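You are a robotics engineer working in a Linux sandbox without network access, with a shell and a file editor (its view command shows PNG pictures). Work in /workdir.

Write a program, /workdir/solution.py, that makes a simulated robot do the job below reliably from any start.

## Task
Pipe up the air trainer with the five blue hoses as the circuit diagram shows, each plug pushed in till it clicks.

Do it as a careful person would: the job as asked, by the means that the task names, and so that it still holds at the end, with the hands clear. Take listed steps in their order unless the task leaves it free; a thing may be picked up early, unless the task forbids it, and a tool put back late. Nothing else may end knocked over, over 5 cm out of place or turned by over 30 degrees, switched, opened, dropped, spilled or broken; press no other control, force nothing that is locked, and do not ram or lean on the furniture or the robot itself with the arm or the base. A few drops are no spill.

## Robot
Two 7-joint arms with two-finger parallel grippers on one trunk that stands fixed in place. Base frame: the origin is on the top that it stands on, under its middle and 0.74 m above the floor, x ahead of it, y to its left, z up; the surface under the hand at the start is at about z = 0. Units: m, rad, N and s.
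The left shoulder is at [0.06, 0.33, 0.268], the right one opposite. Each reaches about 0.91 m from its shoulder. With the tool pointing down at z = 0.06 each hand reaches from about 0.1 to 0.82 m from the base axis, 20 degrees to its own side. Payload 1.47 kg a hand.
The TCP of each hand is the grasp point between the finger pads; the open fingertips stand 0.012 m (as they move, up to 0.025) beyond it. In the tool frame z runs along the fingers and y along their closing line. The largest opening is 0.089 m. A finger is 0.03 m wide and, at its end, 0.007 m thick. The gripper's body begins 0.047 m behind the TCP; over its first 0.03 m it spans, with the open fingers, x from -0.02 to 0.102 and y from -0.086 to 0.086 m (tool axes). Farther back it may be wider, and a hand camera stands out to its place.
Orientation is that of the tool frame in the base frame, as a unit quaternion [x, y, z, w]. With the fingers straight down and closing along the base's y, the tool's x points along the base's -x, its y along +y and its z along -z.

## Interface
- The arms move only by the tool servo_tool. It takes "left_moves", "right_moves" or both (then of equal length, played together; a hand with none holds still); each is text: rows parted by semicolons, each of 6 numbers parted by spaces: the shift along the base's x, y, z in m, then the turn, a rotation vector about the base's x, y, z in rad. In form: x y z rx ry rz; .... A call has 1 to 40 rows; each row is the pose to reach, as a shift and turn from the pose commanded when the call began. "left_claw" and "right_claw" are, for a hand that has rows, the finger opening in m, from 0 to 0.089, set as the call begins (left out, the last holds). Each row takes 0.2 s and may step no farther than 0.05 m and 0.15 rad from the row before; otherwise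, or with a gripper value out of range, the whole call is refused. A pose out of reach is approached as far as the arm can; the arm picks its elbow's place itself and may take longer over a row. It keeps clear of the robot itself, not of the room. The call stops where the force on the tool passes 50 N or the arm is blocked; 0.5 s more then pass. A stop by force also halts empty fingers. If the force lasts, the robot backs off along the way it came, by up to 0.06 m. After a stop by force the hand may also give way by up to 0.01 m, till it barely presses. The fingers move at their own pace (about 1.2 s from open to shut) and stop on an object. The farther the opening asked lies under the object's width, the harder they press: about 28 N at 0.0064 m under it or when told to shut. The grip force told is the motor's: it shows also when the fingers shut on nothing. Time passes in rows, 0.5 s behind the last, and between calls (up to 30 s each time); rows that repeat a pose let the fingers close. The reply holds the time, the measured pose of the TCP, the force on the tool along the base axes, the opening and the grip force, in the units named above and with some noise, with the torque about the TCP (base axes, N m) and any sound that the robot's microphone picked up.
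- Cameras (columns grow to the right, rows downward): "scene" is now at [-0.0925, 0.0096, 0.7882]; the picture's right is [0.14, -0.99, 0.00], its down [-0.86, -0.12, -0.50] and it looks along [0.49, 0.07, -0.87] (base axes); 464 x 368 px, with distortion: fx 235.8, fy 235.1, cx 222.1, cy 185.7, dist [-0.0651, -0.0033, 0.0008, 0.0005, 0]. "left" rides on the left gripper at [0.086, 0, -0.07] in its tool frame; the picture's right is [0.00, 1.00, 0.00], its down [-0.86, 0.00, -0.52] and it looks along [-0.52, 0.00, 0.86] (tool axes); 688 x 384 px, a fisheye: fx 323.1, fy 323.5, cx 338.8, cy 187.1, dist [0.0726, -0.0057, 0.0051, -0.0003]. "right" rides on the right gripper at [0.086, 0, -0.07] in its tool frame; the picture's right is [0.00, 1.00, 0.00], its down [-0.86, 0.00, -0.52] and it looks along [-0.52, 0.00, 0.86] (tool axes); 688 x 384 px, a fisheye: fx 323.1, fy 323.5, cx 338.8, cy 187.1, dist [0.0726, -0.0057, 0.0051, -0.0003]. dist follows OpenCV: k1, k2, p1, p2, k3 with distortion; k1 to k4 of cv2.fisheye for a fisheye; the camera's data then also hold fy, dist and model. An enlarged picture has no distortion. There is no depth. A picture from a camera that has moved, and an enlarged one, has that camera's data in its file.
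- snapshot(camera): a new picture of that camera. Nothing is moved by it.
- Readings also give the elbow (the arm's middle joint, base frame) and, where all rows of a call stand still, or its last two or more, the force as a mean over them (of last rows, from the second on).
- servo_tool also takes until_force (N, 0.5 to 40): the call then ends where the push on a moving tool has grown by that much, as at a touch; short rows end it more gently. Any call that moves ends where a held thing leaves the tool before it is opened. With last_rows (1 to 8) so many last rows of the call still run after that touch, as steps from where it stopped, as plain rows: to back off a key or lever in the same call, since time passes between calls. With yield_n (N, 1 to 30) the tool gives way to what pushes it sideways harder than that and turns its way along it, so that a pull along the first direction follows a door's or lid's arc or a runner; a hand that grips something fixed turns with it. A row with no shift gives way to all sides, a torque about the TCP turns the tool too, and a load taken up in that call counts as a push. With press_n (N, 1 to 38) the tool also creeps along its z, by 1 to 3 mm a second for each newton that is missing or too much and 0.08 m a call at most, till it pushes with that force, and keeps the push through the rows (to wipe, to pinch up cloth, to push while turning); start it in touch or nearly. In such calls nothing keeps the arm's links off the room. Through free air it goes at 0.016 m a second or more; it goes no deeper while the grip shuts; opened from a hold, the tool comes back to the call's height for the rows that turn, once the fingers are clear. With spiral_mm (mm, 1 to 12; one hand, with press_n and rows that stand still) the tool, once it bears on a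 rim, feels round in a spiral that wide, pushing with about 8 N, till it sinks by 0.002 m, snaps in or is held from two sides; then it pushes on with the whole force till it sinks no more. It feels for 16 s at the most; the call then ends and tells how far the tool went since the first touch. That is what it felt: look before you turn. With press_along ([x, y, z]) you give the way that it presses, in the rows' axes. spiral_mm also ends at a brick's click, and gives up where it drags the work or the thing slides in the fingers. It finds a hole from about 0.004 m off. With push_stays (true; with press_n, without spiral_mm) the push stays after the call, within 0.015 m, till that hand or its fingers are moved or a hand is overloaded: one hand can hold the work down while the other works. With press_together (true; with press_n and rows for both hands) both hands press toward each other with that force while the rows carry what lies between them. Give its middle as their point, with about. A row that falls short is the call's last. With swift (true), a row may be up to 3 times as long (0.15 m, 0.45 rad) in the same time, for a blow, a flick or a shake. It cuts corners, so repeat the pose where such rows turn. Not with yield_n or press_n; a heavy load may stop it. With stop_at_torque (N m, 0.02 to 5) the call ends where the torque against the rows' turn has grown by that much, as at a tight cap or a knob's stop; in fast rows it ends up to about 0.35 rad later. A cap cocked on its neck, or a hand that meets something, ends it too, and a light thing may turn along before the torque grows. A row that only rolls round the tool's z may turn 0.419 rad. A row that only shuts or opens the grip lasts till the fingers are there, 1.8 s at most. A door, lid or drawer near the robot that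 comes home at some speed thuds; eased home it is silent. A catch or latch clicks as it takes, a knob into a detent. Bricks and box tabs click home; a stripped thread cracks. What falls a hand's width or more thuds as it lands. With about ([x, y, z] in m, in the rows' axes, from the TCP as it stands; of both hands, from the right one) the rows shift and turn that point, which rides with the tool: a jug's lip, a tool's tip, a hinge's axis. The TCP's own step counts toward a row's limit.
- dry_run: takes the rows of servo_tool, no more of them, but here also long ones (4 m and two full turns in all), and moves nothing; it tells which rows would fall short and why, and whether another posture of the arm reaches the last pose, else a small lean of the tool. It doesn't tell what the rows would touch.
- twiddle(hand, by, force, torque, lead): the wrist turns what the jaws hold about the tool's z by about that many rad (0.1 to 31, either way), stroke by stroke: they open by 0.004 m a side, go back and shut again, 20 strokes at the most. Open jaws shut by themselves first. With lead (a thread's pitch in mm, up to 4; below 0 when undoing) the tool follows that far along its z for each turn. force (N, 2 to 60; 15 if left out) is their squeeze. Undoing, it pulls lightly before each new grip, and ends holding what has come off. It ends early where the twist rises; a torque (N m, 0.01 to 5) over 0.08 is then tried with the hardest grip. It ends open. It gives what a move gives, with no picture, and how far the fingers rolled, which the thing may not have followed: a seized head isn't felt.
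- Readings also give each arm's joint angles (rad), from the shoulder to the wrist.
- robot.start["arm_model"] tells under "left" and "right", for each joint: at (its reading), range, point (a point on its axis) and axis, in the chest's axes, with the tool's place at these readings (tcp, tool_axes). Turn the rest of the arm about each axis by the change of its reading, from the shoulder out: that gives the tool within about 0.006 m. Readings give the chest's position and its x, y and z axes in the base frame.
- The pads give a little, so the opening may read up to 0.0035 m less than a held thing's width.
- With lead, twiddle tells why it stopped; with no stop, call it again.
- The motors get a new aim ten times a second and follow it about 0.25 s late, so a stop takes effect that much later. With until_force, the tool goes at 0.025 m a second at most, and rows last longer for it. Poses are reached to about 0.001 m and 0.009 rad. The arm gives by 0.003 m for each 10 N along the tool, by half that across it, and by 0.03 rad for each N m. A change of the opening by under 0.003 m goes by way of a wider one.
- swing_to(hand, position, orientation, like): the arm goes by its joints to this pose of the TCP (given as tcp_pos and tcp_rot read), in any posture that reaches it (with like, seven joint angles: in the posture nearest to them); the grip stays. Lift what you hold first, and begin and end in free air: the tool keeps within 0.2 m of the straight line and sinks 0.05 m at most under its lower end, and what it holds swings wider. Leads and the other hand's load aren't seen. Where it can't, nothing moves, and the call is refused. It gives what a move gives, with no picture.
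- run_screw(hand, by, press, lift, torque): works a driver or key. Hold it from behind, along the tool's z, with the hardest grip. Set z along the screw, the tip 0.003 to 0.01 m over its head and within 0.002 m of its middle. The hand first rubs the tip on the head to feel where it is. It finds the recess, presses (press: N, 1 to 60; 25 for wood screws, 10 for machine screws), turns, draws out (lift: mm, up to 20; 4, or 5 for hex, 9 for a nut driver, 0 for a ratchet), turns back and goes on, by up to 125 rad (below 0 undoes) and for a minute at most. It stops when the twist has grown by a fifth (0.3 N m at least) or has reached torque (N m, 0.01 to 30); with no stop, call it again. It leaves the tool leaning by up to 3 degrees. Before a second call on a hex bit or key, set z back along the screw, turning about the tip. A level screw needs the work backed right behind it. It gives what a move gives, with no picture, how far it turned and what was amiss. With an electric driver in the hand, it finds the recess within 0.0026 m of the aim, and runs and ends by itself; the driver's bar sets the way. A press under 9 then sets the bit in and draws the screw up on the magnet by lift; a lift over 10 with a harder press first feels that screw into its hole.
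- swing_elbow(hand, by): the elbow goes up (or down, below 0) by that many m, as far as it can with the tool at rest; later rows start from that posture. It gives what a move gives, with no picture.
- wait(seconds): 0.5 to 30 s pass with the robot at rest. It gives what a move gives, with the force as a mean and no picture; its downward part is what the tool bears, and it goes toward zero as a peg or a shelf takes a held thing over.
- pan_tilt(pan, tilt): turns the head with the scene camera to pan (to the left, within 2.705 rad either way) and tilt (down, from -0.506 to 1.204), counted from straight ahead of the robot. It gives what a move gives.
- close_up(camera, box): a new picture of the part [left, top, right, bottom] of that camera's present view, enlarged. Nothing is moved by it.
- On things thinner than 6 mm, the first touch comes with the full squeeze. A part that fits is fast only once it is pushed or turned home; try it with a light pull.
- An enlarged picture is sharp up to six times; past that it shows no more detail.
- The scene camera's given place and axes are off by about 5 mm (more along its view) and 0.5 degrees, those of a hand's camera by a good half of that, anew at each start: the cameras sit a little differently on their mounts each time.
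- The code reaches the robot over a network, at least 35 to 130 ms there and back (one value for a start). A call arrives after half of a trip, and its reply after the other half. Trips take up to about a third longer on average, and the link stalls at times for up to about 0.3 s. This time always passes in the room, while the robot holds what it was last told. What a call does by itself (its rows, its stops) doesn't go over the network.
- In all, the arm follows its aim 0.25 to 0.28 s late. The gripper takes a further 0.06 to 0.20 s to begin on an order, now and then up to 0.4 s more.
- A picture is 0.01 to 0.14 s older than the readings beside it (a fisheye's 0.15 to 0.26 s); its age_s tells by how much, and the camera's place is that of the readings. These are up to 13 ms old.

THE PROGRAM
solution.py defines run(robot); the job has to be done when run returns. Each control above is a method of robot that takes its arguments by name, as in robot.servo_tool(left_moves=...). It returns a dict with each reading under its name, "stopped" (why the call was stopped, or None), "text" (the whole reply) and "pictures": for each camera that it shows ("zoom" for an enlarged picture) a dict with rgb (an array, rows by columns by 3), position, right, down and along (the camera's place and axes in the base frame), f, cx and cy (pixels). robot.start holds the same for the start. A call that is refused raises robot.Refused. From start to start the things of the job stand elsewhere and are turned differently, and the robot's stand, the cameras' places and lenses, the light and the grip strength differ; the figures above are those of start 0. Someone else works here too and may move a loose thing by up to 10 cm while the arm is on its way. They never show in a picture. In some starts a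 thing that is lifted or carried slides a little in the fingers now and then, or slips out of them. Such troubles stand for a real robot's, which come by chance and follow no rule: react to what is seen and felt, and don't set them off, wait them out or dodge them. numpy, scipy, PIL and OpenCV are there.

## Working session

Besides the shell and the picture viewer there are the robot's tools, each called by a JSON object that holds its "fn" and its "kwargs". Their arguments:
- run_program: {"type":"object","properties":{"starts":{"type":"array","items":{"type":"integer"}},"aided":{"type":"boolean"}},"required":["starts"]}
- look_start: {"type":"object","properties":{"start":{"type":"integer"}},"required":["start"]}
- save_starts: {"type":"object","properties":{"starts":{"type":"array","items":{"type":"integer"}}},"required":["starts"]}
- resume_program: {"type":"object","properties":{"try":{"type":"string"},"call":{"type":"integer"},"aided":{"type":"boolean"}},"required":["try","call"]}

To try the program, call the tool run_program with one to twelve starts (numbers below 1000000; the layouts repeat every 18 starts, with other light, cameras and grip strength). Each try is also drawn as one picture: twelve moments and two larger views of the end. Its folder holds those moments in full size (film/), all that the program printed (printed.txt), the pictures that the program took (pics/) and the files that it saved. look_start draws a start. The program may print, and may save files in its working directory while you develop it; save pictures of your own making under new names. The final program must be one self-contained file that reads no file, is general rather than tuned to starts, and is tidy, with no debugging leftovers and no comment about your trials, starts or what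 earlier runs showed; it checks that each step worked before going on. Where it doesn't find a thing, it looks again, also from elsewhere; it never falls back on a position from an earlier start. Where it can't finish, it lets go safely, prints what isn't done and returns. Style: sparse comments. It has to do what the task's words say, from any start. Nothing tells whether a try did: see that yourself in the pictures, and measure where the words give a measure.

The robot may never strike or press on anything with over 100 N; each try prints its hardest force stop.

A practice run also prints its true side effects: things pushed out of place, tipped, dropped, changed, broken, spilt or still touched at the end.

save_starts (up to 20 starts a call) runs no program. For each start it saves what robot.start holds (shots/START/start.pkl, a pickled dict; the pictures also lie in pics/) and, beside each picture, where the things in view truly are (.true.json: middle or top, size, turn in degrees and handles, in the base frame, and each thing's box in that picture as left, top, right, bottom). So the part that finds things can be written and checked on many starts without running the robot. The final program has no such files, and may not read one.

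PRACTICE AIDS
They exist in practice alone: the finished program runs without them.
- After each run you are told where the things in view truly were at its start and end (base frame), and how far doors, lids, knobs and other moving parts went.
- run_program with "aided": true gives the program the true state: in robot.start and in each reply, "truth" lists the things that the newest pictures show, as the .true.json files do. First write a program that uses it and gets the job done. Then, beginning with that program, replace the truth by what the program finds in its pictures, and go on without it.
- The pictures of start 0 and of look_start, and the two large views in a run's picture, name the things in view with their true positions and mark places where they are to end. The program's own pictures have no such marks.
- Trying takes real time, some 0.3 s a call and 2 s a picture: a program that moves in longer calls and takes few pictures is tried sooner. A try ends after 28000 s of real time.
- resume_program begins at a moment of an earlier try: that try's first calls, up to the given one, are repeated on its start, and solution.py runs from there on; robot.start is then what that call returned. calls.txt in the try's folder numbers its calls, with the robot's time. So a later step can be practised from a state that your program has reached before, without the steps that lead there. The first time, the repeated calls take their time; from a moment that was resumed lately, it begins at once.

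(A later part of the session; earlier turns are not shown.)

```bash
cd /workdir; cat src/a_base.py src/b_arm.py
```

```text
"""Pipes up the air trainer as its circuit diagram shows.

The plugs lie flat and the ports face up, so each plug is picked up by its nut
with one hand and passed to the other, which takes the sleeve from behind and
pushes the plug in. The loose end of a hose is laid beside the trainer meanwhile.
"""
import contextlib
import itertools

import cv2
import numpy as np
from scipy import ndimage
from scipy.optimize import least_squares, minimize
from scipy.spatial import cKDTree
from scipy.spatial.transform import Rotation

UP = np.array([0.0, 0.0, 1.0])
SIDES = {"left": 1, "right": -1}

# The trainer, in its own frame: x away from the operator, y to the left.
PORTS = {
    "cylinder A": (0.075, 0.080), "cylinder B": (0.075, -0.070),
    "supply P1": (0.0, 0.135), "supply P2": (-0.050, 0.135),
    "main valve X": (0.0, 0.035), "main valve P": (0.0, -0.015),
    "main valve A": (0.0, -0.065), "main valve B": (0.0, -0.115),
    "button valve P": (-0.075, 0.050), "button valve A": (-0.075, 0.005),
}
LAYOUT, PORT_Z = np.array(list(PORTS.values())), 0.058
BOARD_HALF, PLATE_Z, BLOCK_Z = np.array([0.115, 0.17]), 0.015, 0.046
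BLOCKS = np.array([  # lowest and highest corner: cylinder, supply, main valve, button valve, red button
    [[0.050, -0.157, 0], [0.096, 0.105, BLOCK_Z]], [[-0.082, 0.113, 0], [0.035, 0.157, BLOCK_Z]],
    [[-0.027, -0.165, 0], [0.014, 0.057, BLOCK_Z]], [[-0.106, -0.088, 0], [-0.060, 0.072, BLOCK_Z]],
    [[-0.105, -0.085, 0], [-0.060, -0.040, 0.066]]])
CARD_HALF_WIDTH, CARD_HEIGHT, CARD_LEAN = 0.21, 0.265, 0.5

# A plug's frame has its origin between sleeve and nut, and x toward the tip.
PLUG_R, SLEEVE, NUT, TIP = 0.006, 0.020, 0.008, 0.020
HOSE_R, HOSE_LENGTH, TRACE_STEP = 0.002, 0.34, 0.005

FINGER_END = 0.0245
CAMERA_AT = np.array([0.086, 0.0, -0.07])
CAMERA_LOOK = np.array([-0.516, 0.0, 0.856])


class Trouble(Exception):
    """A step did not work."""


class NoWay(Trouble):
    """A hand has no free way to where it should go."""


# ---------------------------------------------------------------- geometry

def unit(v):
    v = np.asarray(v, float)
    return v / np.linalg.norm(v)


def heading(angle):
    return np.array([np.cos(angle), np.sin(angle), 0.0])


def bearing(v):
    return np.arctan2(v[1], v[0])


def wrap(angle):
    return (angle + np.pi) % (2 * np.pi) - np.pi


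def turn(vector):
    return cv2.Rodrigues(np.array(vector, float))[0]


def turn_of(matrix):
    return Rotation.from_matrix(matrix).as_rotvec()


def axes(z, toward_x):
    z = unit(z)
    x = unit(np.asarray(toward_x, float) - z * np.dot(toward_x, z))
    return np.column_stack([x, np.cross(z, x), z])


def pose(rotation, position):
    out = np.eye(4)
    out[:3, :3], out[:3, 3] = rotation, position
    return out


def flat_pose(x, y, yaw, z=0.0):
    return pose(turn(UP * yaw), [x, y, z])


def shifted(frame, by):
    return pose(frame[:3, :3], frame[:3, 3] + by)


def carry(frame, points):
    return np.asarray(points, float) @ frame[:3, :3].T + frame[:3, 3]


def inverse(frame):
    return np.linalg.inv(frame)


def between(a, b, share):
    spin = turn_of(b[:3, :3] @ a[:3, :3].T)
    return pose(turn(spin * share) @ a[:3, :3], a[:3, 3] + (b[:3, 3] - a[:3, 3]) * share)


def gap(a, b):
    """Distance and angle between two frames."""
    return (np.linalg.norm(a[:3, 3] - b[:3, 3]),
            np.linalg.norm(turn_of(b[:3, :3] @ a[:3, :3].T)))


def subdivide(way):
    """The frames after the first, with more of them in between."""
    fine = []
    for a, b in zip(way, way[1:]):
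        far, angle = gap(a, b)
        count = int(max(far / 0.05, angle / 0.25)) + 1
        fine += [between(a, b, (i + 1) / count) for i in range(count)]
    return fine


def lens(mount):
    """A hand camera's pose in its tool's frame; mount is how it differs from the nominal one."""
    return pose(axes(CAMERA_LOOK, [0, 1, 0]), CAMERA_AT) @ pose(turn(mount[3:]), mount[:3])


def looking_from(eye, target, top):
    """The tool's pose for a hand camera at eye that faces target, its picture's top toward top."""
    rotation = axes(np.subtract(target, eye), top) @ axes(CAMERA_LOOK, [1, 0, 0]).T
    return pose(rotation, eye - rotation @ CAMERA_AT)


class View:
    """A picture and its camera, at the given pose or else where the picture says."""

    def __init__(self, picture, camera=None):
        if camera is None:
            camera = pose(axes(picture["along"], picture["right"]), picture["position"])
        self.picture, self.rgb = picture, np.asarray(picture["rgb"])
        self.axes, self.eye = camera[:3, :3], camera[:3, 3]
        self.focal = np.array([picture["f"], picture.get("fy", picture["f"])])
        self.centre = np.array([picture["cx"], picture["cy"]]) - 0.5
        self.fisheye = picture.get("model") == "fisheye"
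        self.dist = np.asarray(picture.get("dist", np.zeros(5)), float)

    def project(self, points):
        local = (np.asarray(points, float) - self.eye) @ self.axes
        d = self.dist
        if self.fisheye:
            radius = np.hypot(local[..., 0], local[..., 1]) + 1e-12
            angle = np.arctan2(radius, local[..., 2])
            a2 = np.minimum(angle, 1.4) ** 2
            bent = angle * (1 + a2 * (d[0] + a2 * (d[1] + a2 * (d[2] + a2 * d[3]))))
            flat = local[..., :2] * (bent / radius)[..., None]
        else:
            flat = local[..., :2] / np.maximum(local[..., 2:], 1e-4)
            x, y = flat[..., 0], flat[..., 1]
            r2 = np.minimum(x * x + y * y, 2.5)
            k = 1 + r2 * (d[0] + r2 * (d[1] + r2 * d[4]))
            flat = np.stack([x * k + 2 * d[2] * x * y + d[3] * (r2 + 2 * x * x),
                             y * k + 2 * d[3] * x * y + d[2] * (r2 + 2 * y * y)], -1)
        return flat * self.focal + self.centre

    def sees(self, points, margin=0):
        uv = self.project(points)
        size = np.array(self.rgb.shape[1::-1]) - 1
        return np.all((uv >= margin) & (uv <= size - margin), -1)

    def box_round(self, points):
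        """A square part of the picture that holds the points."""
        uv = self.project(points).reshape(-1, 2)
        size = np.array(self.rgb.shape[1::-1])
        side = min(np.ptp(uv, axis=0).max(), size.min())
        corner = np.clip((uv.min(0) + uv.max(0) - side) / 2, 0, size - side)
        return [int(v) for v in (*corner, *(corner + side))]


class Sheet:
    """A view redrawn on the x-y plane of a frame; rows run along y, columns along x."""

    def __init__(self, view, frame, half, cell):
        self.frame, self.cell = frame, cell
        self.middle = np.round(np.asarray(half) / cell).astype(int)
        cols, rows = np.meshgrid(np.arange(2 * self.middle[0] + 1), np.arange(2 * self.middle[1] + 1))
        self.points = self.point(np.stack([cols, rows], -1))
        uv = view.project(self.points).astype(np.float32)
        self.rgb = cv2.remap(view.rgb, uv[..., 0], uv[..., 1], cv2.INTER_LINEAR,
                             borderMode=cv2.BORDER_REPLICATE).astype(np.float32)
        self.seen = view.sees(self.points)

    def point(self, cells):
        local = (np.asarray(cells, float) - self.middle) * self.cell
        return local @ self.frame[:3, :2].T + self.frame[:3, 3]

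    def cell_of(self, points):
        return (np.asarray(points) - self.frame[:3, 3]) @ self.frame[:3, :2] / self.cell + self.middle

    def read(self, image, points):
        return sample(image, self.cell_of(points))


def sample(image, uv):
    return ndimage.map_coordinates(image, [uv[..., 1], uv[..., 0]], order=1, mode="nearest")


# ---------------------------------------------------------------- arms

HAND_BALLS = np.array([
    [0, 0, -0.245, 0.055], [0, 0, -0.195, 0.048], [0, 0, -0.15, 0.046],
    [0, 0.018, -0.11, 0.04], [0, -0.018, -0.11, 0.04], [-0.038, 0, -0.097, 0.027],
    [0, 0.03, -0.068, 0.028], [0, -0.03, -0.068, 0.028],
    [0, 0.048, -0.035, 0.02], [0, -0.048, -0.035, 0.02], [0, 0, -0.005, 0.024],
    [0.09, 0, -0.081, 0.021], [0.06, 0, -0.103, 0.012]])
ARM_RADII = np.array([0.07, 0.08, 0.115, 0.085, 0.07, 0.06, 0.07])
BALL_RADII = np.concatenate([ARM_RADII, HAND_BALLS[:, 3]])
ELBOW, FINGERS = 2, len(ARM_RADII) + 10
MOST_FOLDED = 3.01


class Chain:
    """An arm's kinematics, from the model that the robot gives."""

    def __init__(self, model, chest):
        self.zero = np.array(model["at"])
        self.limits = np.array(model["range"]) + [0.07, -0.07]
        self.points = carry(chest, model["point"])
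        self.axes = np.array([chest[:3, :3] @ unit(a) for a in model["axis"]])
        tool = Rotation.from_matrix(np.array(model["tool_axes"]).T).as_matrix()
        self.tool = chest @ pose(tool, model["tcp"])
        self.shoulder = self.points[0]

    def forward(self, joints):
        rotation, shift = np.eye(3), np.zeros(3)
        points, lines = np.empty((7, 3)), np.empty((7, 3))
        for i, (point, axis) in enumerate(zip(self.points, self.axes)):
            points[i], lines[i] = rotation @ point + shift, rotation @ axis
            rotation = rotation @ turn(axis * (joints[i] - self.zero[i]))
            shift = points[i] - rotation @ point
        return pose(rotation, shift) @ self.tool, points, lines

    def solve(self, target, seed, swivel=None):
        """Joints that reach target from seed, the third one near swivel if given; else None."""
        joints = np.array(seed, float)
        for step in range(50):
            tool, points, lines = self.forward(joints)
            error = np.concatenate([target[:3, 3] - tool[:3, 3],
                                    0.3 * cv2.Rodrigues(target[:3, :3] @ tool[:3, :3].T)[0].ravel()])
            jacobian = np.vstack([np.cross(lines, tool[:3, 3] - points).T, 0.3 * lines.T])
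            back = jacobian.T @ np.linalg.inv(jacobian @ jacobian.T + 2e-5 * np.eye(6))
            pull = np.zeros(7)
            if swivel is not None and step < 35:
                pull[2] = swivel - joints[2]
            change = back @ (error - jacobian @ pull) + pull
            joints = np.clip(joints + change * min(1, 0.5 / (np.abs(change).max() + 1e-9)), *self.limits.T)
            if np.abs(change).max() < 2e-3:
                break
        return joints if np.linalg.norm(error) < 1.5e-3 else None

    def posture(self, target, swivel=0.0):
        """The elbow-up joints for target, or None."""
        out = bearing(carry(target, [0, 0, -0.2]) - self.shoulder)
        seed = np.array([out * self.axes[0][2], -0.3, 0, 2.2, 0, 1.2, 0])
        tool = self.forward(seed)[0]
        spin = tool[:3, :3].T @ axes(tool[:3, 2], target[:3, 0])
        roll = np.arctan2(spin[1, 0], spin[0, 0]) * np.sign(self.axes[6] @ self.tool[:3, 2])
        for start in (roll, -np.sign(roll) * 2.7):
            seed[6] = np.clip(start, *self.limits[6])
            joints = self.solve(target, seed, swivel)
            if joints is not None and abs(joints[4]) < 2.2 and joints[5] > 0.15:
                return joints
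        return None

    def balls(self, joints):
        tool, points, _ = self.forward(joints)
        shoulder, elbow, wrist = points[0], points[3], points[4]
        upper = [shoulder + (elbow - shoulder) * s for s in (0.35, 0.7, 1)]
        fore = [elbow + (wrist - elbow) * s for s in (0.25, 0.5, 0.75, 1)]
        return np.vstack([upper, fore, carry(tool, HAND_BALLS[:, :3])])


class Room:
    """What the arms have to keep clear of."""

    def __init__(self, table):
        self.near, self.far, self.right, self.left = table
        self.board = None
        self.card = None

    def off_board(self, points):
        local = carry(inverse(self.board), points)
        return np.linalg.norm(np.maximum(np.abs(local[..., :2]) - BOARD_HALF, 0), axis=-1)

    def off_card(self, points):
        x, y, z = np.moveaxis(carry(inverse(self.card), points), -1, 0)
        outside = [np.abs(y) - CARD_HALF_WIDTH, z - CARD_HEIGHT,
                   z * np.sin(CARD_LEAN) - x * np.cos(CARD_LEAN)]
        return np.linalg.norm(np.maximum(outside, 0), axis=0)

    def off_edge(self, points):
        x, y = points[..., 0], points[..., 1]
        return np.min([x - self.near, self.far - x, y - self.right, self.left - y], axis=0)

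    def off_parts(self, points):
        """How far points lie from the trainer's blocks and ports."""
        local = carry(inverse(self.board), points)[..., None, :]
        blocks = np.linalg.norm(local - np.clip(local, BLOCKS[:, 0], BLOCKS[:, 1]), axis=-1)
        ports = np.hypot(np.maximum(np.linalg.norm(local[..., :2] - LAYOUT, axis=-1) - 0.008, 0),
                         np.maximum(local[..., 2] - PORT_Z, 0))
        return np.minimum(blocks.min(-1), ports.min(-1))

    def clearance(self, points, radii, board_top):
        x, y, z = points.T
        room = [self.left + 0.01 - y, self.far + 0.01 - x, z + 0.02,
                np.hypot(np.maximum(np.abs(x + 0.02) - 0.03, 0), y) - 0.035]
        if self.board is not None:
            room += [np.hypot(self.off_board(points), np.maximum(z - board_top, 0)), self.off_parts(points)]
        if self.card is not None:
            room.append(self.off_card(points))
        return (np.min(room, axis=0) - radii).min()


class Arm:
    def __init__(self, job, name):
        self.job, self.name, self.side = job, name, SIDES[name]
        start = job.robot.start
        chest = pose(np.array(start["chest axes"]).T, start["chest position"])
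        self.chain = Chain(start["arm_model"][name], chest)
        self.mount = np.zeros(6)
        self.other = None
        self.held = None
        self.leash = None

    def reading(self, what):
        return np.asarray(self.job.readings[f"{self.name}_{what}"], float)

    @property
    def pose(self):
        return pose(Rotation.from_quat(self.reading("tcp_rot")).as_matrix(), self.reading("tcp_pos"))

    @property
    def joints(self):
        return self.reading("joint angles")

    @property
    def width(self):
        return float(self.reading("grip_width"))

    def clearance(self, joints, board_top=PLATE_Z, with_other=True):
        balls = self.chain.balls(joints)
        least = self.job.room.clearance(balls, BALL_RADII, board_top)
        hand, radii = balls[len(ARM_RADII):], HAND_BALLS[:, 3]
        for chain in (self.chain, self.other.chain):
            column = np.clip(hand, chain.shoulder * [1, 1, 0], chain.shoulder)
            least = min(least, (np.linalg.norm(hand - column, axis=1) - radii).min() - 0.075)
        if self.leash is not None:
            least = min(least, HOSE_LENGTH - 0.03 - np.linalg.norm(balls[FINGERS] - self.leash))
        if with_other:
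            apart = np.linalg.norm(balls[:, None] - self.other.chain.balls(self.other.joints), axis=2)
            least = min(least, (apart - BALL_RADII - BALL_RADII[:, None]).min())
        return least

    def postures(self, target):
        """Elbow-up joints for target; by the wall, those first whose elbow leans away from it."""
        upright = self.chain.posture(target)
        if upright is None or upright[3] > MOST_FOLDED:
            return []

        def crowding(joints):
            return max(self.chain.balls(joints)[ELBOW, 1] + 0.15 - self.job.room.left, 0)

        leaning = (self.chain.posture(target, swivel) for swivel in (0.6, -0.6, 1.1, -1.1))
        options = itertools.chain([upright], (joints for joints in leaning if joints is not None))
        return sorted(options, key=crowding) if crowding(upright) else options

    def posture(self, target, *then, margin=0.005, **how):
        """Joints for target from which the straight way through the further frames is free; else None."""
        for joints in self.postures(target):
            if self.clearance(joints, **how) > margin and self.is_free(then, joints, margin, **how):
                return joints
        return None

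    def is_free(self, frames, joints, margin=0.0, **how):
        for frame in subdivide([self.chain.forward(joints)[0], *frames]):
            joints = self.chain.solve(frame, joints)
            if joints is None or self.clearance(joints, **how) < margin:
                return False
        return True

    def move(self, *frames, claw=None, step=0.04, rest=0, **options):
        """Goes straight through frames, easing in and out, and stands for rest rows."""
        way = [self.pose, *(frames or [self.pose])]
        marks = np.cumsum([0] + [max(far / step, angle / (3.3 * step), 1e-6)
                                 for far, angle in map(gap, way, way[1:])])
        count = int(np.ceil(marks[-1] + 2)) if marks[-1] > 2 else int(np.ceil(marks[-1]))
        pace = np.minimum(np.minimum(np.arange(1, count + 1), np.arange(count, 0, -1)) / 3, 1)
        goals = []
        for mark in np.cumsum(pace) / pace.sum() * marks[-1]:
            i = min(np.searchsorted(marks, mark), len(way) - 1) - 1
            goals.append(between(way[i], way[i + 1], (mark - marks[i]) / (marks[i + 1] - marks[i])))
        goals += [goals[-1]] * rest
        base, heard = way[0], ""
        if claw is not None:
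            options[self.name + "_claw"] = claw
        while goals:
            rows = []
            while goals and len(rows) < 40 and gap(base, goals[0])[1] < 2.8:
                last = goals.pop(0)
                rows.append([*(last[:3, 3] - base[:3, 3]), *turn_of(last[:3, :3] @ base[:3, :3].T)])
            text = "; ".join(" ".join(f"{v:.5f}" for v in row) for row in rows)
            reply = self.job.call("servo_tool", **{self.name + "_moves": text}, **options)
            heard += reply["text"]
            if reply["stopped"]:
                break
            base = last
        return {"stopped": reply["stopped"], "text": heard}

    def go(self, *frames, **options):
        """As move, but the last frame has to be reached."""
        stopped = self.move(*frames, **options)["stopped"]
        far, angle = gap(self.pose, frames[-1])
        if stopped or far > 0.012 or angle > 0.08:
            raise Trouble(f"the {self.name} hand ended {far:.3f} m and {angle:.2f} rad short ({stopped})")

    def settle_on(self, frame, within=0.0005):
        for _ in range(3):
            far, angle = gap(self.pose, frame)
            if far < within and angle < 0.01:
                return
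            self.move(frame, rest=2)

    def grip(self, opening):
        self.move(claw=opening)
        return self.width

    def swing(self, target, joints):
        """Goes to target by the joints; False if the robot finds no way."""
        try:
            reply = self.job.call("swing_to", hand=self.name, position=target[:3, 3].tolist(), like=joints.tolist(),
                                  orientation=Rotation.from_matrix(target[:3, :3]).as_quat().tolist())
        except Trouble:
            return False
        if reply["stopped"]:
            raise Trouble(f"the {self.name} arm was stopped ({reply['stopped']})")
        return True

    def glide(self, *frames, **options):
        """As go, for long ways: the elbow is set anew wherever it drifts aside or nears something."""
        way = subdivide([self.pose, *frames])
        while way:
            joints, leg = self.joints, []
            first, floor = joints[2], min(self.clearance(joints) - 0.003, 0.01)
            while way and joints is not None and abs(joints[2] - first) < 0.4 and self.clearance(joints) > floor:
                leg.append(way.pop(0))
                joints = self.chain.solve(leg[-1], joints)
            self.go(*leg, **options)
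            better = self.posture(leg[-1], *way[:2], margin=0.0)
            if better is not None and np.abs(better - self.joints).max() > 0.3:
                self.swing(leg[-1], better)

    def route(self, target, goal, board_top):
        """A list of joints that leads freely to goal, over raised places if need be."""
        start = self.joints
        floor = min(0.008, self.clearance(start, board_top) - 0.003, self.clearance(goal, board_top) - 0.003)

        def free(a, b):
            steps = np.linspace(a, b, int(np.abs(b - a).max() / 0.12) + 3)
            lowest = min(self.chain.forward(q)[0][2, 3] for q in (a, b)) - 0.03
            return all(self.clearance(q, board_top) > floor and self.chain.forward(q)[0][2, 3] > lowest
                       for q in steps)

        def raised(frame, joints):
            toward = (self.job.home(self)[:3, 3] - frame[:3, 3]) * [1, 1, 0]
            lifts = [UP * 0.12, UP * 0.2 + toward * 0.5, toward + UP * max(0.4 - frame[2, 3], 0)]
            solved = [self.chain.solve(shifted(frame, lift), joints, goal[2]) for lift in lifts]
            return [[]] + [[q] for q in solved if q is not None]

        pairs = itertools.product(enumerate(raised(self.pose, start)), enumerate(raised(target, goal)))
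        for (_, first), (_, second) in sorted(pairs, key=lambda p: p[0][0] + p[1][0]):
            stops = [start, *first, *second, goal]
            if all(map(free, stops, stops[1:])):
                return stops[1:]
        return None

    def follow(self, stops, target):
        """Swings through the stops, in shorter pieces where the robot declines a long one."""
        for joints in stops:
            frame = target if joints is stops[-1] else self.chain.forward(joints)[0]
            if not self.swing(frame, joints):
                pieces = np.linspace(self.joints, joints, 4)[1:-1]
                if not (all(self.swing(self.chain.forward(q)[0], q) for q in pieces) and self.swing(frame, joints)):
                    return False
        return True

    def travel(self, *targets, then=(), board_top=0.14, margin=0.0):
        """Goes to the first of the targets that has a free way, in a posture fit for the frames that follow."""
        for target in targets:
            goal = self.posture(target, *then, margin=margin)
            stops = None if goal is None else self.route(target, goal, board_top)
            if stops and self.follow(stops, target):
                return
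        raise NoWay(f"the {self.name} hand has no free way to {np.round(targets[0][:3, 3], 2)}")

    def view(self, picture):
        return View(picture, self.pose @ lens(self.mount))

    def look(self, points=None):
        """A picture from the hand at rest; an enlarged one of the points, if given."""
        self.job.call("wait", seconds=0.5)
        if points is None:
            return self.view(self.job.call("snapshot", camera=self.name)["pictures"][self.name])
        box = self.view(self.job.robot.start["pictures"][self.name]).box_round(points)
        return self.view(self.job.call("close_up", camera=self.name, box=box)["pictures"]["zoom"])
```

```bash
cd /workdir; cat src/c_board.py src/d_plugs.py
```

```text
# ---------------------------------------------------------------- table, trainer and diagram

DIAGRAM_SCALE, DIAGRAM_MIDDLE = 1.08, 0.143


def blueness(rgb):
    rgb = np.asarray(rgb, np.float32)
    return (rgb[..., 2] - rgb[..., 0]) / (rgb[..., 2] + rgb[..., 0] + 30)


def greenness(rgb):
    rgb = np.asarray(rgb, np.float32)
    return (2 * rgb[..., 1] - rgb[..., 0] - rgb[..., 2]) / (rgb.sum(-1) + 30)


def peaks(score, floor, size):
    top = (score == cv2.dilate(score, np.ones((size, size), np.uint8))) & (score > floor)
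    cells = np.argwhere(top)
    return cells[np.argsort(-score[top])][:, ::-1]


def find_table(view):
    """The green top's near, far, right and left edges."""
    sheet = Sheet(view, flat_pose(0.35, 0, 0), (0.6, 0.9), 0.004)
    green = cv2.GaussianBlur(greenness(sheet.rgb), (0, 0), 1)
    level = np.percentile(green[sheet.seen], [20, 90]).mean()
    mask = ndimage.binary_opening((green > level) & sheet.seen, iterations=3)
    points = sheet.points[mask]
    if len(points) < 5000:
        raise Trouble("the table is not in view")
    return (*np.percentile(points[:, 0], [0.2, 99.8]), *np.percentile(points[:, 1], [0.2, 99.8]))


def find_rings(sheet, hole, rim, floor):
    """The middles of blue rings round a hole that is not blue."""
    blue = blueness(sheet.rgb)
    reach = int(rim[1] / sheet.cell) + 1
    y, x = np.mgrid[-reach:reach + 1, -reach:reach + 1] * sheet.cell
    radius, sector = np.hypot(x, y), np.floor(np.arctan2(y, x) / (np.pi / 3)) % 6

    def mean(mask):
        return cv2.filter2D(blue, -1, (mask / mask.sum()).astype(np.float32))

    arcs = [mean((radius > rim[0]) & (radius < rim[1]) & (sector == k)) for k in range(6)]
    score = (np.min(arcs, axis=0) - mean(radius < hole)) * sheet.seen
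    return peaks(score.astype(np.float32), floor, 2 * reach + 1)[:30]


def match_layout(found, tolerance, scales=(0.95, 1.05)):
    """Matches 2-D points with the ports: {port index: point index}, and their similarity."""
    points, model = found @ [1, 1j], LAYOUT @ [1, 1j]
    best = (0, None, None)
    for i, j in itertools.permutations(range(len(points)), 2):
        for a, b in itertools.combinations(range(len(model)), 2):
            factor = (points[j] - points[i]) / (model[b] - model[a])
            if scales[0] < abs(factor) < scales[1] and abs(model[b] - model[a]) > 0.09:
                offset = points[i] - factor * model[a]
                misses = np.abs((factor * model + offset)[:, None] - points)
                score = np.maximum(1 - (misses.min(1) / tolerance) ** 2, 0).sum()
                if score > best[0]:
                    pairs = {k: int(row.argmin()) for k, row in enumerate(misses) if row.min() < tolerance}
                    best = (score, pairs, (offset, factor))
    return best[1] or {}, best[2]


def port_points(board):
    return carry(board, np.column_stack([LAYOUT, np.full(len(LAYOUT), PORT_Z)]))


def find_board(view, around, half=(0.26, 0.36), least=7):
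    """The trainer's rough pose, or None."""
    sheet = Sheet(view, flat_pose(*around, 0, PORT_Z), half, 0.0008)
    rings = sheet.point(find_rings(sheet, 0.0028, (0.0042, 0.0068), 0.03))
    pairs, fit = match_layout(rings[:, :2], 0.006)
    if len(pairs) < least:
        return None
    return flat_pose(fit[0].real, fit[0].imag, np.angle(fit[1]))


def centre_hole(view, guess):
    """The middle of a port's mouth near guess, or None if its rim is not seen whole."""
    blue = blueness(view.rgb)
    spokes = np.array([heading(a) for a in np.linspace(0, 2 * np.pi, 36, endpoint=False)])
    radii = np.arange(0.0015, 0.0065, 0.0001)
    design = np.column_stack([spokes[:, :2], np.ones(len(spokes))])
    middle = np.array(guess, float)
    for _ in range(4):
        profile = sample(blue, view.project(middle + spokes[:, None] * radii[:, None]))
        rise = np.maximum(np.gradient(profile, axis=1), 0) ** 2 + 1e-12
        rim = rise @ radii / rise.sum(1)
        fit = np.linalg.lstsq(design, rim, rcond=None)[0]
        middle[:2] += fit[:2]
    round_enough = np.std(design @ fit - rim) < 0.0004 and 0.0034 < fit[2] < 0.0048
    return middle if round_enough and view.sees(middle, 6) else None


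def sight_ports(view, board):
    """{port index: pixel} for the open ports in a hand camera's view."""
    sheet = Sheet(view, shifted(board, UP * PORT_Z), BOARD_HALF + 0.03, 0.0006)
    rings = sheet.point(find_rings(sheet, 0.0028, (0.0044, 0.0066), 0.05))
    pairs, _ = match_layout(rings[:, :2], 0.003)
    holes = {k: centre_hole(view, rings[i]) for k, i in pairs.items()}
    expected = port_points(board)
    return {k: view.project(hole) for k, hole in holes.items()
            if hole is not None and np.linalg.norm(hole - expected[k]) < 0.03}


def fit_survey(sightings, board):
    """The trainer's pose and both hand cameras' mounts, from (hand, tool, picture, pixels) sightings."""
    def unpack(x):
        return flat_pose(*x[:3]), dict(zip(SIDES, x[3:].reshape(2, 6)))

    def misses(x):
        frame, mounts = unpack(x)
        ports = port_points(frame)
        seen = [(View(picture, tool @ lens(mounts[hand])).project(ports[list(pixels)]) - list(pixels.values()))
                / picture["f"] for hand, tool, picture, pixels in sightings]
        return np.concatenate([np.concatenate(seen).ravel(), x[3:] * 0.2]) * 1000

    start = np.concatenate([board[:2, 3], [bearing(board[:3, 0])], np.zeros(12)])
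    fit = least_squares(misses, start, loss="soft_l1", x_scale=1e-3)
    return *unpack(fit.x), np.median(np.abs(fit.fun))


def diagram_face(card):
    """The drawing's frame, laid out like the trainer's: x up the card, y to the left."""
    return card @ pose(turn([0, CARD_LEAN - np.pi / 2, 0]), [0, 0, 0]) @ flat_pose(DIAGRAM_MIDDLE, 0, 0)


def read_diagram(view, guess):
    """The card's pose and the pairs of ports that its lines join, or None."""
    sheet = Sheet(view, diagram_face(guess), (0.24, 0.36), 0.0008)
    cells = find_rings(sheet, 0.006, (0.0088, 0.013), 0.02)
    pairs, _ = match_layout((cells - sheet.middle) * sheet.cell, 0.012, (0.85, 1.35))
    if len(pairs) < 8:
        return None
    pixels = view.project(sheet.point(cells[list(pairs.values())]))
    drawn = np.column_stack([LAYOUT * DIAGRAM_SCALE, np.zeros(len(LAYOUT))])

    def misses(x):
        return (view.project(carry(diagram_face(flat_pose(*x)), drawn[list(pairs)])) - pixels).ravel()

    card = flat_pose(*least_squares(misses, [*guess[:2, 3], 0], loss="soft_l1").x)
    sheet = Sheet(view, diagram_face(card), (0.125, 0.185), 0.0006)
    blue = cv2.GaussianBlur(blueness(sheet.rgb), (0, 0), 1)
    paper, ink = np.percentile(blue, [50, 99])
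    circles = sheet.cell_of(carry(sheet.frame, drawn))
    apart = np.linalg.norm(sheet.cell_of(sheet.points)[..., None, :] - circles, axis=-1) * sheet.cell
    for share in (0.5, 0.35, 0.65):
        lines, count = ndimage.label((blue > paper + share * (ink - paper)) & (apart.min(-1) > 0.016),
                                     np.ones((3, 3)))
        ends = [np.flatnonzero(apart[lines == k].min(0) < 0.018) for k in range(1, count + 1)]
        joined = [pair for pair in ends if len(pair) == 2]
        if sorted(k for pair in joined for k in pair) == list(range(len(PORTS))):
            return card, [tuple(list(PORTS)[k] for k in pair) for pair in joined]
    return None


# ---------------------------------------------------------------- plugs and hoses

def ramp(value, low, high):
    return np.clip((value - low) / (high - low), 0, 1)


def surface(stations, radii, across=7):
    """Samples of a round part: place along the axis, across the line of sight and toward the eye."""
    side = np.linspace(-0.92, 0.92, across)
    return np.array([[x, r * s, r * np.sqrt(1 - s * s)] for x, r in zip(stations, radii) for s in side])


SHAPES = {
    "sleeve": surface(np.linspace(-0.0195, -0.0005, 11), [0.004, 0.0055] + [PLUG_R] * 9),
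    "metal": surface(np.linspace(0.0005, 0.0195, 11), [0.0054] * 4 + [0.0028] * 7, 5),
    "hose": surface(np.linspace(-0.028, -0.021, 5), [0.0013] * 5, 3),
}


class Tones:
    """How much each pixel of a view looks like a plug's sleeve, its metal or a hose."""

    def __init__(self, view):
        self.view = view
        rgb = view.rgb.astype(np.float32)
        green, light = cv2.GaussianBlur(greenness(rgb), (0, 0), 0.8), rgb.mean(-1)
        table = green > 0.75 * np.percentile(green, 90)
        shade = (cv2.GaussianBlur(light * table, (0, 0), 30) + 0.01 * np.median(light[table])) / (
            cv2.GaussianBlur(table.astype(np.float32), (0, 0), 30) + 0.01)
        hose = ramp(blueness(rgb) - np.median(blueness(rgb[table])), 0.08, 0.36)
        green /= np.median(green[table])
        sleeve = ramp(green, 0.8, 0.3) * ramp(light / shade, 0.9, 0.55) * (1 - hose)
        metal = ramp(green, 0.9, 0.35) * ramp(light / shade, 0.42, 0.68) * (1 - hose)
        self.maps = {"sleeve": sleeve, "metal": metal, "hose": hose}

    def read(self, what, points):
        return sample(self.maps[what], self.view.project(points))

    def match(self, centres, ways):
        """For plugs at centres that point along ways: how well sleeve, metal and hose fit."""
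        across = np.cross(ways, self.view.eye - centres)
        across /= np.linalg.norm(across, axis=-1, keepdims=True)
        basis = np.stack([ways, across, np.cross(across, ways)], -2)
        return np.array([self.read(what, centres[..., None, :] + shape @ basis).mean(-1)
                         for what, shape in SHAPES.items()])

    def refine(self, plug):
        """The best fit of a lying plug near plug, or None if it is poor."""
        def parts(x):
            return self.match(np.array([x[0], x[1], PLUG_R]), heading(x[2]))

        start = np.array([*plug[:2, 3], bearing(plug[:3, 0])])
        simplex = start + np.vstack([np.zeros(3), np.diag([0.002, 0.002, 0.15])])
        best = minimize(lambda x: -parts(x) @ [2, 1, 0.4], start, method="Nelder-Mead",
                        options={"initial_simplex": simplex, "xatol": 1e-4, "fatol": 1e-4}).x
        plug = flat_pose(*best, PLUG_R)
        beside = [self.read("sleeve", carry(plug, [[x, y, 0] for x in (-0.015, -0.01, -0.005)])).mean()
                  for y in (-0.011, 0.011)]
        return plug if np.all(parts(best) > [0.6, 0.2, 0.35]) and min(beside) < 0.5 else None

    def plugs(self, around, half):
        """The plugs that lie within half of around."""
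        sheet = Sheet(self.view, flat_pose(*around[:2], 0, PLUG_R), half, 0.001)
        dark, hose = (self.read(what, sheet.points).astype(np.float32) * sheet.seen for what in ("sleeve", "hose"))
        blobs = cv2.GaussianBlur(dark, (0, 0), 4) - cv2.GaussianBlur(dark, (0, 0), 12)
        near_hose = cv2.dilate(hose, np.ones((37, 37), np.uint8)) > 0.6
        bulky = cv2.dilate(cv2.erode(cv2.blur(dark, (5, 5)), np.ones((21, 21))), np.ones((29, 29))) > 0.3
        ways = np.array([heading(a) for a in np.linspace(-np.pi, np.pi, 36, endpoint=False)])
        found = []
        for spot in sheet.point(peaks(blobs * near_hose * ~bulky, 0.25, 11)[:30]):
            centres = spot + ways * SLEEVE / 2
            fits = np.prod(self.match(centres, ways), axis=0)
            best = np.argmax(fits)
            plug = self.refine(flat_pose(*centres[best, :2], bearing(ways[best]))) if fits[best] > 0.02 else None
            if plug is not None and all(gap(plug, other)[0] > 0.008 for other in found):
                found.append(plug)
        return found

    def follow(self, plug):
        """The course of the hose behind a lying plug, a point every TRACE_STEP."""
        course = [carry(plug, [-SLEEVE, 0, HOSE_R - PLUG_R])]
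        angle, bends = bearing(-plug[:3, 0]), np.linspace(-0.6, 0.6, 25)
        reach = np.linspace(0.003, 0.012, 4)[:, None]
        while len(course) * TRACE_STEP < 1.2 * HOSE_LENGTH:
            ways = np.array([heading(angle + bend) for bend in bends])
            blue = self.read("hose", course[-1] + ways[:, None] * reach)
            best = np.argmax(blue.mean(1) - 0.4 * bends ** 2)
            if blue[best].max() < 0.4 or not self.view.sees(course[-1]):
                break
            angle += bends[best]
            course.append(course[-1] + ways[best] * TRACE_STEP)
        return np.array(course)

    def clutter(self, frame, xs, ys, kinds=SHAPES):
        """Whether anything shows at these places of a frame."""
        points = carry(frame, [[x, y, 0] for x in xs for y in ys])
        return max(self.read(what, points).max() for what in kinds) > 0.7


def rim(x, radius, side):
    """Points on the upper (side 1) or lower arc of a circle round the plug's axis."""
    return [[x, radius * np.sin(a), side * radius * np.cos(a)] for a in np.linspace(-0.8, 0.8, 7)]


def outline_score(view, plugs):
    """How well the ends of sleeve and tip fall on edges, for plug poses seen from above their axis."""
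    facing = np.sign(carry(inverse(plugs[0]), view.eye)[0])
    rims = [(1.0, rim(TIP, 0.002, -facing)), (1.0, rim(0, PLUG_R, 1)), (1.0, rim(-SLEEVE, 0.0043, facing)),
            (0.7 * (facing < 0), rim(-SLEEVE, HOSE_R, 1))]
    rims += [(-0.5, rim(x, PLUG_R, 1)) for x in (-0.002, -0.004, -0.007, -0.010)]
    weights, points = map(np.array, zip(*rims))
    points = np.einsum("nij,rpj->nrpi", plugs[:, :3, :3], points) + plugs[:, None, None, :3, 3]
    blur = 0.00015 * view.focal[0] / np.linalg.norm(plugs[0, :3, 3] - view.eye)
    tone = cv2.GaussianBlur(np.log(view.rgb.astype(np.float32) + 12), (0, 0), blur)
    edge = np.linalg.norm(np.gradient(tone, axis=0), axis=-1) * blur
    return sample(edge / (edge + 0.08), view.project(points)).mean(-1) @ weights


def pitched(plug, moves):
    """The plug moved within its x-z plane by rows of (x, z, pitch)."""
    frames = np.tile(np.eye(4), (len(moves), 1, 1))
    frames[:, :3, :3] = Rotation.from_rotvec(moves[:, 2:] * [0, 1, 0]).as_matrix()
    frames[:, [0, 2], 3] = moves[:, :2]
    return plug @ frames


def fit_held(views, plug):
    """Where a plug really sits between flat fingers that should hold it at plug, and the fit's score."""
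    best, reach = np.zeros(3), np.array([0.006, 0.005, 0.25])
    for count in (27, 11, 9):
        steps = np.linspace(-1, 1, count)
        moves = best + np.array(list(itertools.product(steps, repeat=3))) * reach
        score = sum(outline_score(view, pitched(plug, moves)) for view in views)
        score -= ((moves / [0.012, 0.012, 0.6]) ** 2).sum(1)
        best, reach = moves[np.argmax(score)], reach * 3 / count
    return pitched(plug, best[None])[0], score.max() / len(views)
```

```bash
cd /workdir; sed -n 1,290p src/e_job.py
```

```text
# ---------------------------------------------------------------- the job

# The plug in the tool's frame: across the fingers by its nut, or sticking out of them by its sleeve.
BY_NUT = pose(np.diag([1.0, -1, -1]), [-0.0155, 0, FINGER_END + 0.0006 - PLUG_R])
BY_SLEEVE = pose(turn([0, 0.35 - np.pi / 2, 0]) @ BY_NUT[:3, :3], [0.006, 0, FINGER_END]) @ flat_pose(0.0055, 0, 0)
SEATED_Z = PORT_Z + NUT
FLAT = np.array([1.0, 1.0, 0.0])
EMPTY = 0.0009
TRIES = 8

# A hose held by its upright plug: how far aside its other end hangs, and at what height that meets the table.
# Lowered slowly, the end brushes the table and stops swinging.
HANG_ASIDE, TOUCH_Z, TOUCH_STEP = 0.025, 0.295, 0.0025
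TAUT = 0.26


def is_plug(width):
    return 0.008 < width < 0.0135


def tool_for(plug, grip):
    return plug @ inverse(grip)


def backed(tool, by):
    return shifted(tool, -by * tool[:3, 2])


def upright(point, z, camera_side):
    """The tool that holds a plug by its sleeve, tip down, over point."""
    return tool_for(pose(axes(heading(camera_side), -UP), [point[0], point[1], z]), BY_SLEEVE)


def pointing_down(point, z, camera_side):
    """The tool with its fingers' ends at height z over point."""
    return pose(axes(-UP, heading(camera_side)), [point[0], point[1], z + FINGER_END])


def corners(frame, half):
    return carry(frame, [[a * half[0], b * half[1], 0] for a in (-1, 1) for b in (-1, 1)])


def around(frame, size):
    return frame[:3, 3] + size * np.vstack([np.eye(3), -np.eye(3)])


def fan(middle, step, count):
    return [middle + step * k for k in sorted(range(-count, count + 1), key=abs)]


class Loose:
    """A plug that lies on the table, with the course of its hose."""

    def __init__(self, tones, plug):
        self.tones, self.plug, self.course = tones, plug, tones.follow(plug)
        self.whole = abs(len(self.course) * TRACE_STEP - HOSE_LENGTH) < 0.02
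        along, beside = np.arange(0.002, 0.032, 0.002), np.arange(0.0105, 0.019, 0.002)
        self.hemmed = (tones.clutter(plug, along, [*beside, *-beside])
                       or tones.clutter(plug, along, [-0.005, 0, 0.005], ["hose"]))

    def pinches(self, places):
        """(cost, tool, plug) for pinching the tube at these distances, with the plug as if the tube ran straight."""
        for place, flip, lean in itertools.product(places, (0, np.pi), (0, 0.3, -0.3, 0.55, -0.55)):
            i = round(place / TRACE_STEP)
            if i + 2 < len(self.course):
                tube = flat_pose(*self.course[i, :2], bearing(self.course[i - 2] - self.course[i + 2]))
                tool = (shifted(tube, UP * (0.0003 + 0.003 * abs(lean))) @ flat_pose(0, 0, flip)
                        @ pose(turn([0, lean, 0]), [0, 0, 0])
                        @ pose(BY_NUT[:3, :3], [-0.012 * np.sign(lean), 0, FINGER_END]))
                xs = np.linspace(-1, 1, 11) * (0.008 if lean else 0.015)
                crowded = self.tones.clutter(tube, xs, [-0.014, -0.011, -0.008, 0.008, 0.011, 0.014])
                cost = 3 * crowded + 6 * abs(lean) + (not self.whole) + 10 * abs(place - places[0])
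                yield cost, tool, tube @ flat_pose(place + SLEEVE, 0, 0)


class Job:
    def __init__(self, robot):
        self.robot, self.readings = robot, robot.start
        self.room = Room(find_table(View(robot.start["pictures"]["scene"])))
        self.arms = {name: Arm(self, name) for name in SIDES}
        self.arms["left"].other, self.arms["right"].other = self.arms["right"], self.arms["left"]
        self.wiring, self.ports, self.plugged = [], {}, set()
        self.strewn = {name: np.zeros((0, 3)) for name in SIDES}
        self.stock = dict.fromkeys(SIDES, 1)
        self.anchor, self.loose_end = None, None
        self.missed = []

    def call(self, tool, **arguments):
        try:
            reply = getattr(self.robot, tool)(**arguments)
        except self.robot.Refused as refusal:
            dbg("refused", tool, refusal)
            raise Trouble(f"{tool} was refused: {refusal}") from None
        dbg_reply(self, tool, reply)
        if "left_tcp_pos" in reply:
            self.readings = reply
        return reply

    def home(self, arm):
        y = min(0.40, self.room.left - 0.15) if arm.side > 0 else -0.42
        return pose(axes(-UP, [0, -arm.side, 0]), [0.30, y, 0.40])

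    def park(self, arm):
        home = self.home(arm)
        if gap(arm.pose, home)[0] > 0.01:
            arm.travel(home, *[shifted(home, [x, y * arm.side, z]) for z in (0, 0.12) for x in (0, -0.08, 0.1)
                               for y in (0.07, 0.14)])

    # -------- looking round

    def scene_zoom(self, points):
        wide = View(self.call("snapshot", camera="scene")["pictures"]["scene"])
        uv = wide.project(points)
        box = np.clip([uv.min(0), uv.max(0)], 0, wide.rgb.shape[1::-1]).astype(int)
        return View(self.call("close_up", camera="scene", box=box.ravel().tolist())["pictures"]["zoom"])

    def survey(self):
        for arm in self.arms.values():
            here = arm.pose
            arm.go(shifted(here, [min(0.38 - here[0, 3], 0), 0, 0.40 - here[2, 3]]), claw=0.0)
            self.park(arm)
        for pan, tilt in ((0.0, 1.0), (0.15, 0.85), (-0.15, 0.9), (0.0, 1.15), (0.0, 0.7)):
            self.call("pan_tilt", pan=pan, tilt=tilt)
            room = Room(find_table(View(self.call("snapshot", camera="scene")["pictures"]["scene"])))
            middle = (room.left + room.right) / 2
            room.board = find_board(self.scene_zoom(corners(flat_pose(0.28, middle, 0, PORT_Z), (0.22, 0.26))),
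                                    (0.28, middle))
            guess = flat_pose(room.far - 0.23, middle, 0)
            diagram = read_diagram(self.scene_zoom(corners(diagram_face(guess), (0.19, 0.3))), guess)
            dbg("survey look", pan, tilt, room.board is not None, diagram is not None)
            if room.board is not None and diagram is not None:
                room.card, self.wiring = diagram
                self.room = room
                return self.calibrate()
        raise Trouble("the trainer or its diagram is not in view")

    def face(self, arm, spot, offset, top):
        """Brings the hand's camera to spot + offset, so that spot shows clear of the fingers; False if it cannot."""
        short = 0.2 * np.linalg.norm(offset)
        tools = [looking_from(spot + offset + heading(side) * aside, spot - heading(side) * short, heading(side))
                 for side in fan(top, 0.4, 5) for aside in (0, 0.06)]
        try:
            arm.travel(*tools, margin=0.02)
        except NoWay:
            return False
        return True

    def calibrate(self):
        """Measures the ports' places and the hand cameras' mounts together."""
        middle = self.room.board[:3, 3] + UP * PORT_Z
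        sightings = []
        for higher in (0, 0.04, 0.08):
            for arm in self.arms.values():
                out = bearing(middle - arm.chain.shoulder)
                for aside, height, swing in ((0.1, 0.27, 1.7), (0.0, 0.21, 0.0), (-0.1, 0.25, -1.5)):
                    if self.face(arm, middle, np.array([0, aside * arm.side, height + higher]), out + swing * arm.side):
                        view = arm.look(corners(shifted(self.room.board, UP * PORT_Z), (0.1, 0.16)))
                        pixels = sight_ports(view, self.room.board)
                        sightings += [(arm.name, arm.pose, view.picture, pixels)] * (len(pixels) > 2)
                self.park(arm)
            if all(sum(sighting[0] == name for sighting in sightings) > 1 for name in SIDES):
                board, mounts, miss = fit_survey(sightings, self.room.board)
                dbg("survey", [len(s[3]) for s in sightings], board[:2, 3], bearing(board[:3, 0]), miss)
                if miss < 1:
                    self.room.board, self.ports = board, dict(zip(PORTS, port_points(board)))
                    for name, mount in mounts.items():
                        self.arms[name].mount = mount
                    return
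        raise Trouble("the ports could not be measured")

    def loose_in(self, tones, spot, half):
        room = self.room
        found = [Loose(tones, plug) for plug in tones.plugs(spot, half)
                 if room.off_board(plug[:3, 3]) > 0 and room.off_edge(plug[:3, 3]) > -0.03]
        return [loose for loose in found if len(loose.course) > 5]

    def scan(self, arm, x=0.28, inward=0.22):
        """The plugs that lie on the arm's side of the table; notes where hoses take up room there."""
        y = (self.room.left if arm.side > 0 else self.room.right) - arm.side * inward
        top = UP[[0, 2, 1]] * arm.side
        eye = np.array([x, y, 0.38])
        arm.travel(*[looking_from(eye + [dx, 0, 0], eye * FLAT + [dx, 0, 0], top) for dx in (0, 0.05, 0.1)])
        tones = Tones(arm.look())
        found = self.loose_in(tones, (x + 0.05, y), (0.4, 0.28))
        sheet = Sheet(tones.view, flat_pose(x + 0.05, y, 0, HOSE_R), (0.4, 0.26), 0.003)
        blue = sheet.points[sheet.seen & (tones.read("hose", sheet.points) > 0.7)]
        blue = blue[(self.room.off_edge(blue) > 0) & (self.room.off_board(blue) > 0.02)]
        self.strewn[arm.name] = np.vstack([blue, *[carry(loose.plug, [[-0.01, 0, 0], [TIP, 0, 0]]) for loose in found]])
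        self.stock[arm.name] = len(found)
        dbg("scan", arm.name, len(blue), [(l.plug[:2, 3], round(np.degrees(bearing(l.plug[:3, 0]))), len(l.course), int(l.hemmed)) for l in found])
        return found

    def elbow_room(self, points):
        """How far points on the table lie from hoses, furniture and edges."""
        room = self.room
        hoses = cKDTree(np.vstack([[[9, 9, 9]], *self.strewn.values()])).query(points)[0]
        feet = [np.linalg.norm((points - foot) * FLAT, axis=-1) - 0.07
                for foot in ([-0.02, 0, 0], *[arm.chain.shoulder for arm in self.arms.values()])]
        return np.min([hoses, room.off_board(points), room.off_card(points), room.off_edge(points) - 0.03, *feet], axis=0)

    def forget(self, loose):
        """Frees the room of a hose that is lifted."""
        own = cKDTree(np.vstack([loose.course, carry(loose.plug, [[0, 0, 0], [TIP, 0, 0]])]))
        self.strewn = {name: points[own.query(points)[0] > 0.012] for name, points in self.strewn.items()}

    # -------- handling

    def reaches(self, arm, tool, margin=0.008):
        """Whether the hand can come down onto tool along its fingers."""
        return arm.posture(backed(tool, 0.08), tool, margin=margin, with_other=False) is not None

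    def pickable(self, arm, plug, margin=0.008):
        return self.reaches(arm, tool_for(plug, BY_NUT), margin)

    def untried(self, tool):
        return all(gap(tool, other)[0] > 0.008 or gap(tool, other)[1] > 0.2 for other in self.missed)

    def hover(self, arm, tool, opening):
        try:
            arm.travel(backed(tool, 0.08), then=[tool])
        except NoWay:
            self.missed.append(tool)
            raise
        arm.move(backed(tool, 0.08), claw=opening, rest=1)

    def close_on(self, arm, tool, plug, least):
        """Comes down onto a hose that lies on the table and grips it."""
        arm.go(backed(tool, 0.015), rest=2)
        arm.move(tool, until_force=8, rest=1)
        short = gap(arm.pose, tool)[0]
        width = arm.grip(0.0) if short < 0.005 else 0.0
        dbg("picked", width, short, carry(inverse(tool), arm.pose[:3, 3]) * 1000)
        if not least < width < 0.0135:
            self.missed.append(tool)
            raise Trouble(f"the {arm.name} fingers missed the hose")
        arm.held = inverse(tool) @ plug

    def ready(self, arm, found):
        """The one of the plugs found that lies best for a grip by its nut, or None."""
        for loose in sorted(found, key=lambda loose: (loose.hemmed, not loose.whole)):
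            if self.untried(tool_for(loose.plug, BY_NUT)) and self.pickable(arm, loose.plug):
                return loose
        return None

    def pick(self, arm, loose):
        """Grips a plug by its nut; False if a close look shows it gone or hemmed in."""
        tool = tool_for(loose.plug, BY_NUT)
        self.hover(arm, tool, 0.024)
        seen = [near for near in self.loose_in(Tones(arm.look(around(loose.plug, 0.07))), tool[:3, 3], (0.05, 0.05))
                if gap(near.plug, loose.plug)[0] < 0.012 and gap(near.plug, loose.plug)[1] < 0.4]
        dbg("pick", arm.name, loose.plug[:2, 3], [(n.plug[:2, 3], np.degrees(bearing(n.plug[:3, 0])), n.hemmed) for n in seen])
        if not seen or seen[0].hemmed:
            self.missed.append(tool)
            arm.move(claw=0.0)
            return False
        self.close_on(arm, tool_for(seen[0].plug, BY_NUT), seen[0].plug, 0.008)
        self.forget(loose)
        return True

    def pinch(self, arm, found, places):
        """Grips the tube of one of the hoses found and lifts it a little."""
        options = [(*option, loose) for loose in found for option in loose.pinches(places)]
        for cost, tool, plug, loose in sorted(options, key=lambda option: option[0]):
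            if self.untried(tool) and self.reaches(arm, tool, 0.003):
                dbg("pinch", arm.name, tool[:3, 3], tool[:3, 2], cost, gap(tool, plug)[0])
                self.hover(arm, tool, 0.016)
                self.close_on(arm, tool, plug, EMPTY)
                self.forget(loose)
                return arm.go(backed(tool, 0.06), step=0.02)
        raise Trouble("no hose lies within reach")

    def lift(self, arm, height):
        """Raises the fingers to height, and away from the table's edges."""
        room, here = self.room, arm.pose[:3, 3]
        to = np.clip(here, [0.22, room.right + 0.15, height + FINGER_END], [0.55, room.left - 0.15, 1])
        arm.glide(shifted(arm.pose, UP * min(to[2] - here[2], 0.08)), shifted(arm.pose, to - here), step=0.03)

    def let_go(self, arm, opening=0.03):
        """Opens the fingers and raises them; where a hose clings to the hand, slips out of it sideways."""
        arm.held = arm.leash = None
        arm.grip(opening)
        top, side = arm.pose[2, 3] + 0.12, bearing(arm.pose[:3, 0])
        for aside in (0, np.pi, np.pi / 2, -np.pi / 2, 0, None):
            if not arm.move(shifted(arm.pose, UP * (top - arm.pose[2, 3])), until_force=4)["stopped"]:
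                break
            dbg_snag(self, arm, aside)
            if aside is None:
                raise Trouble(f"a hose clings to the {arm.name} hand")
            arm.move(shifted(arm.pose, -UP * 0.005), until_force=4)
            arm.move(shifted(arm.pose, heading(side + aside) * 0.07), until_force=4)
```

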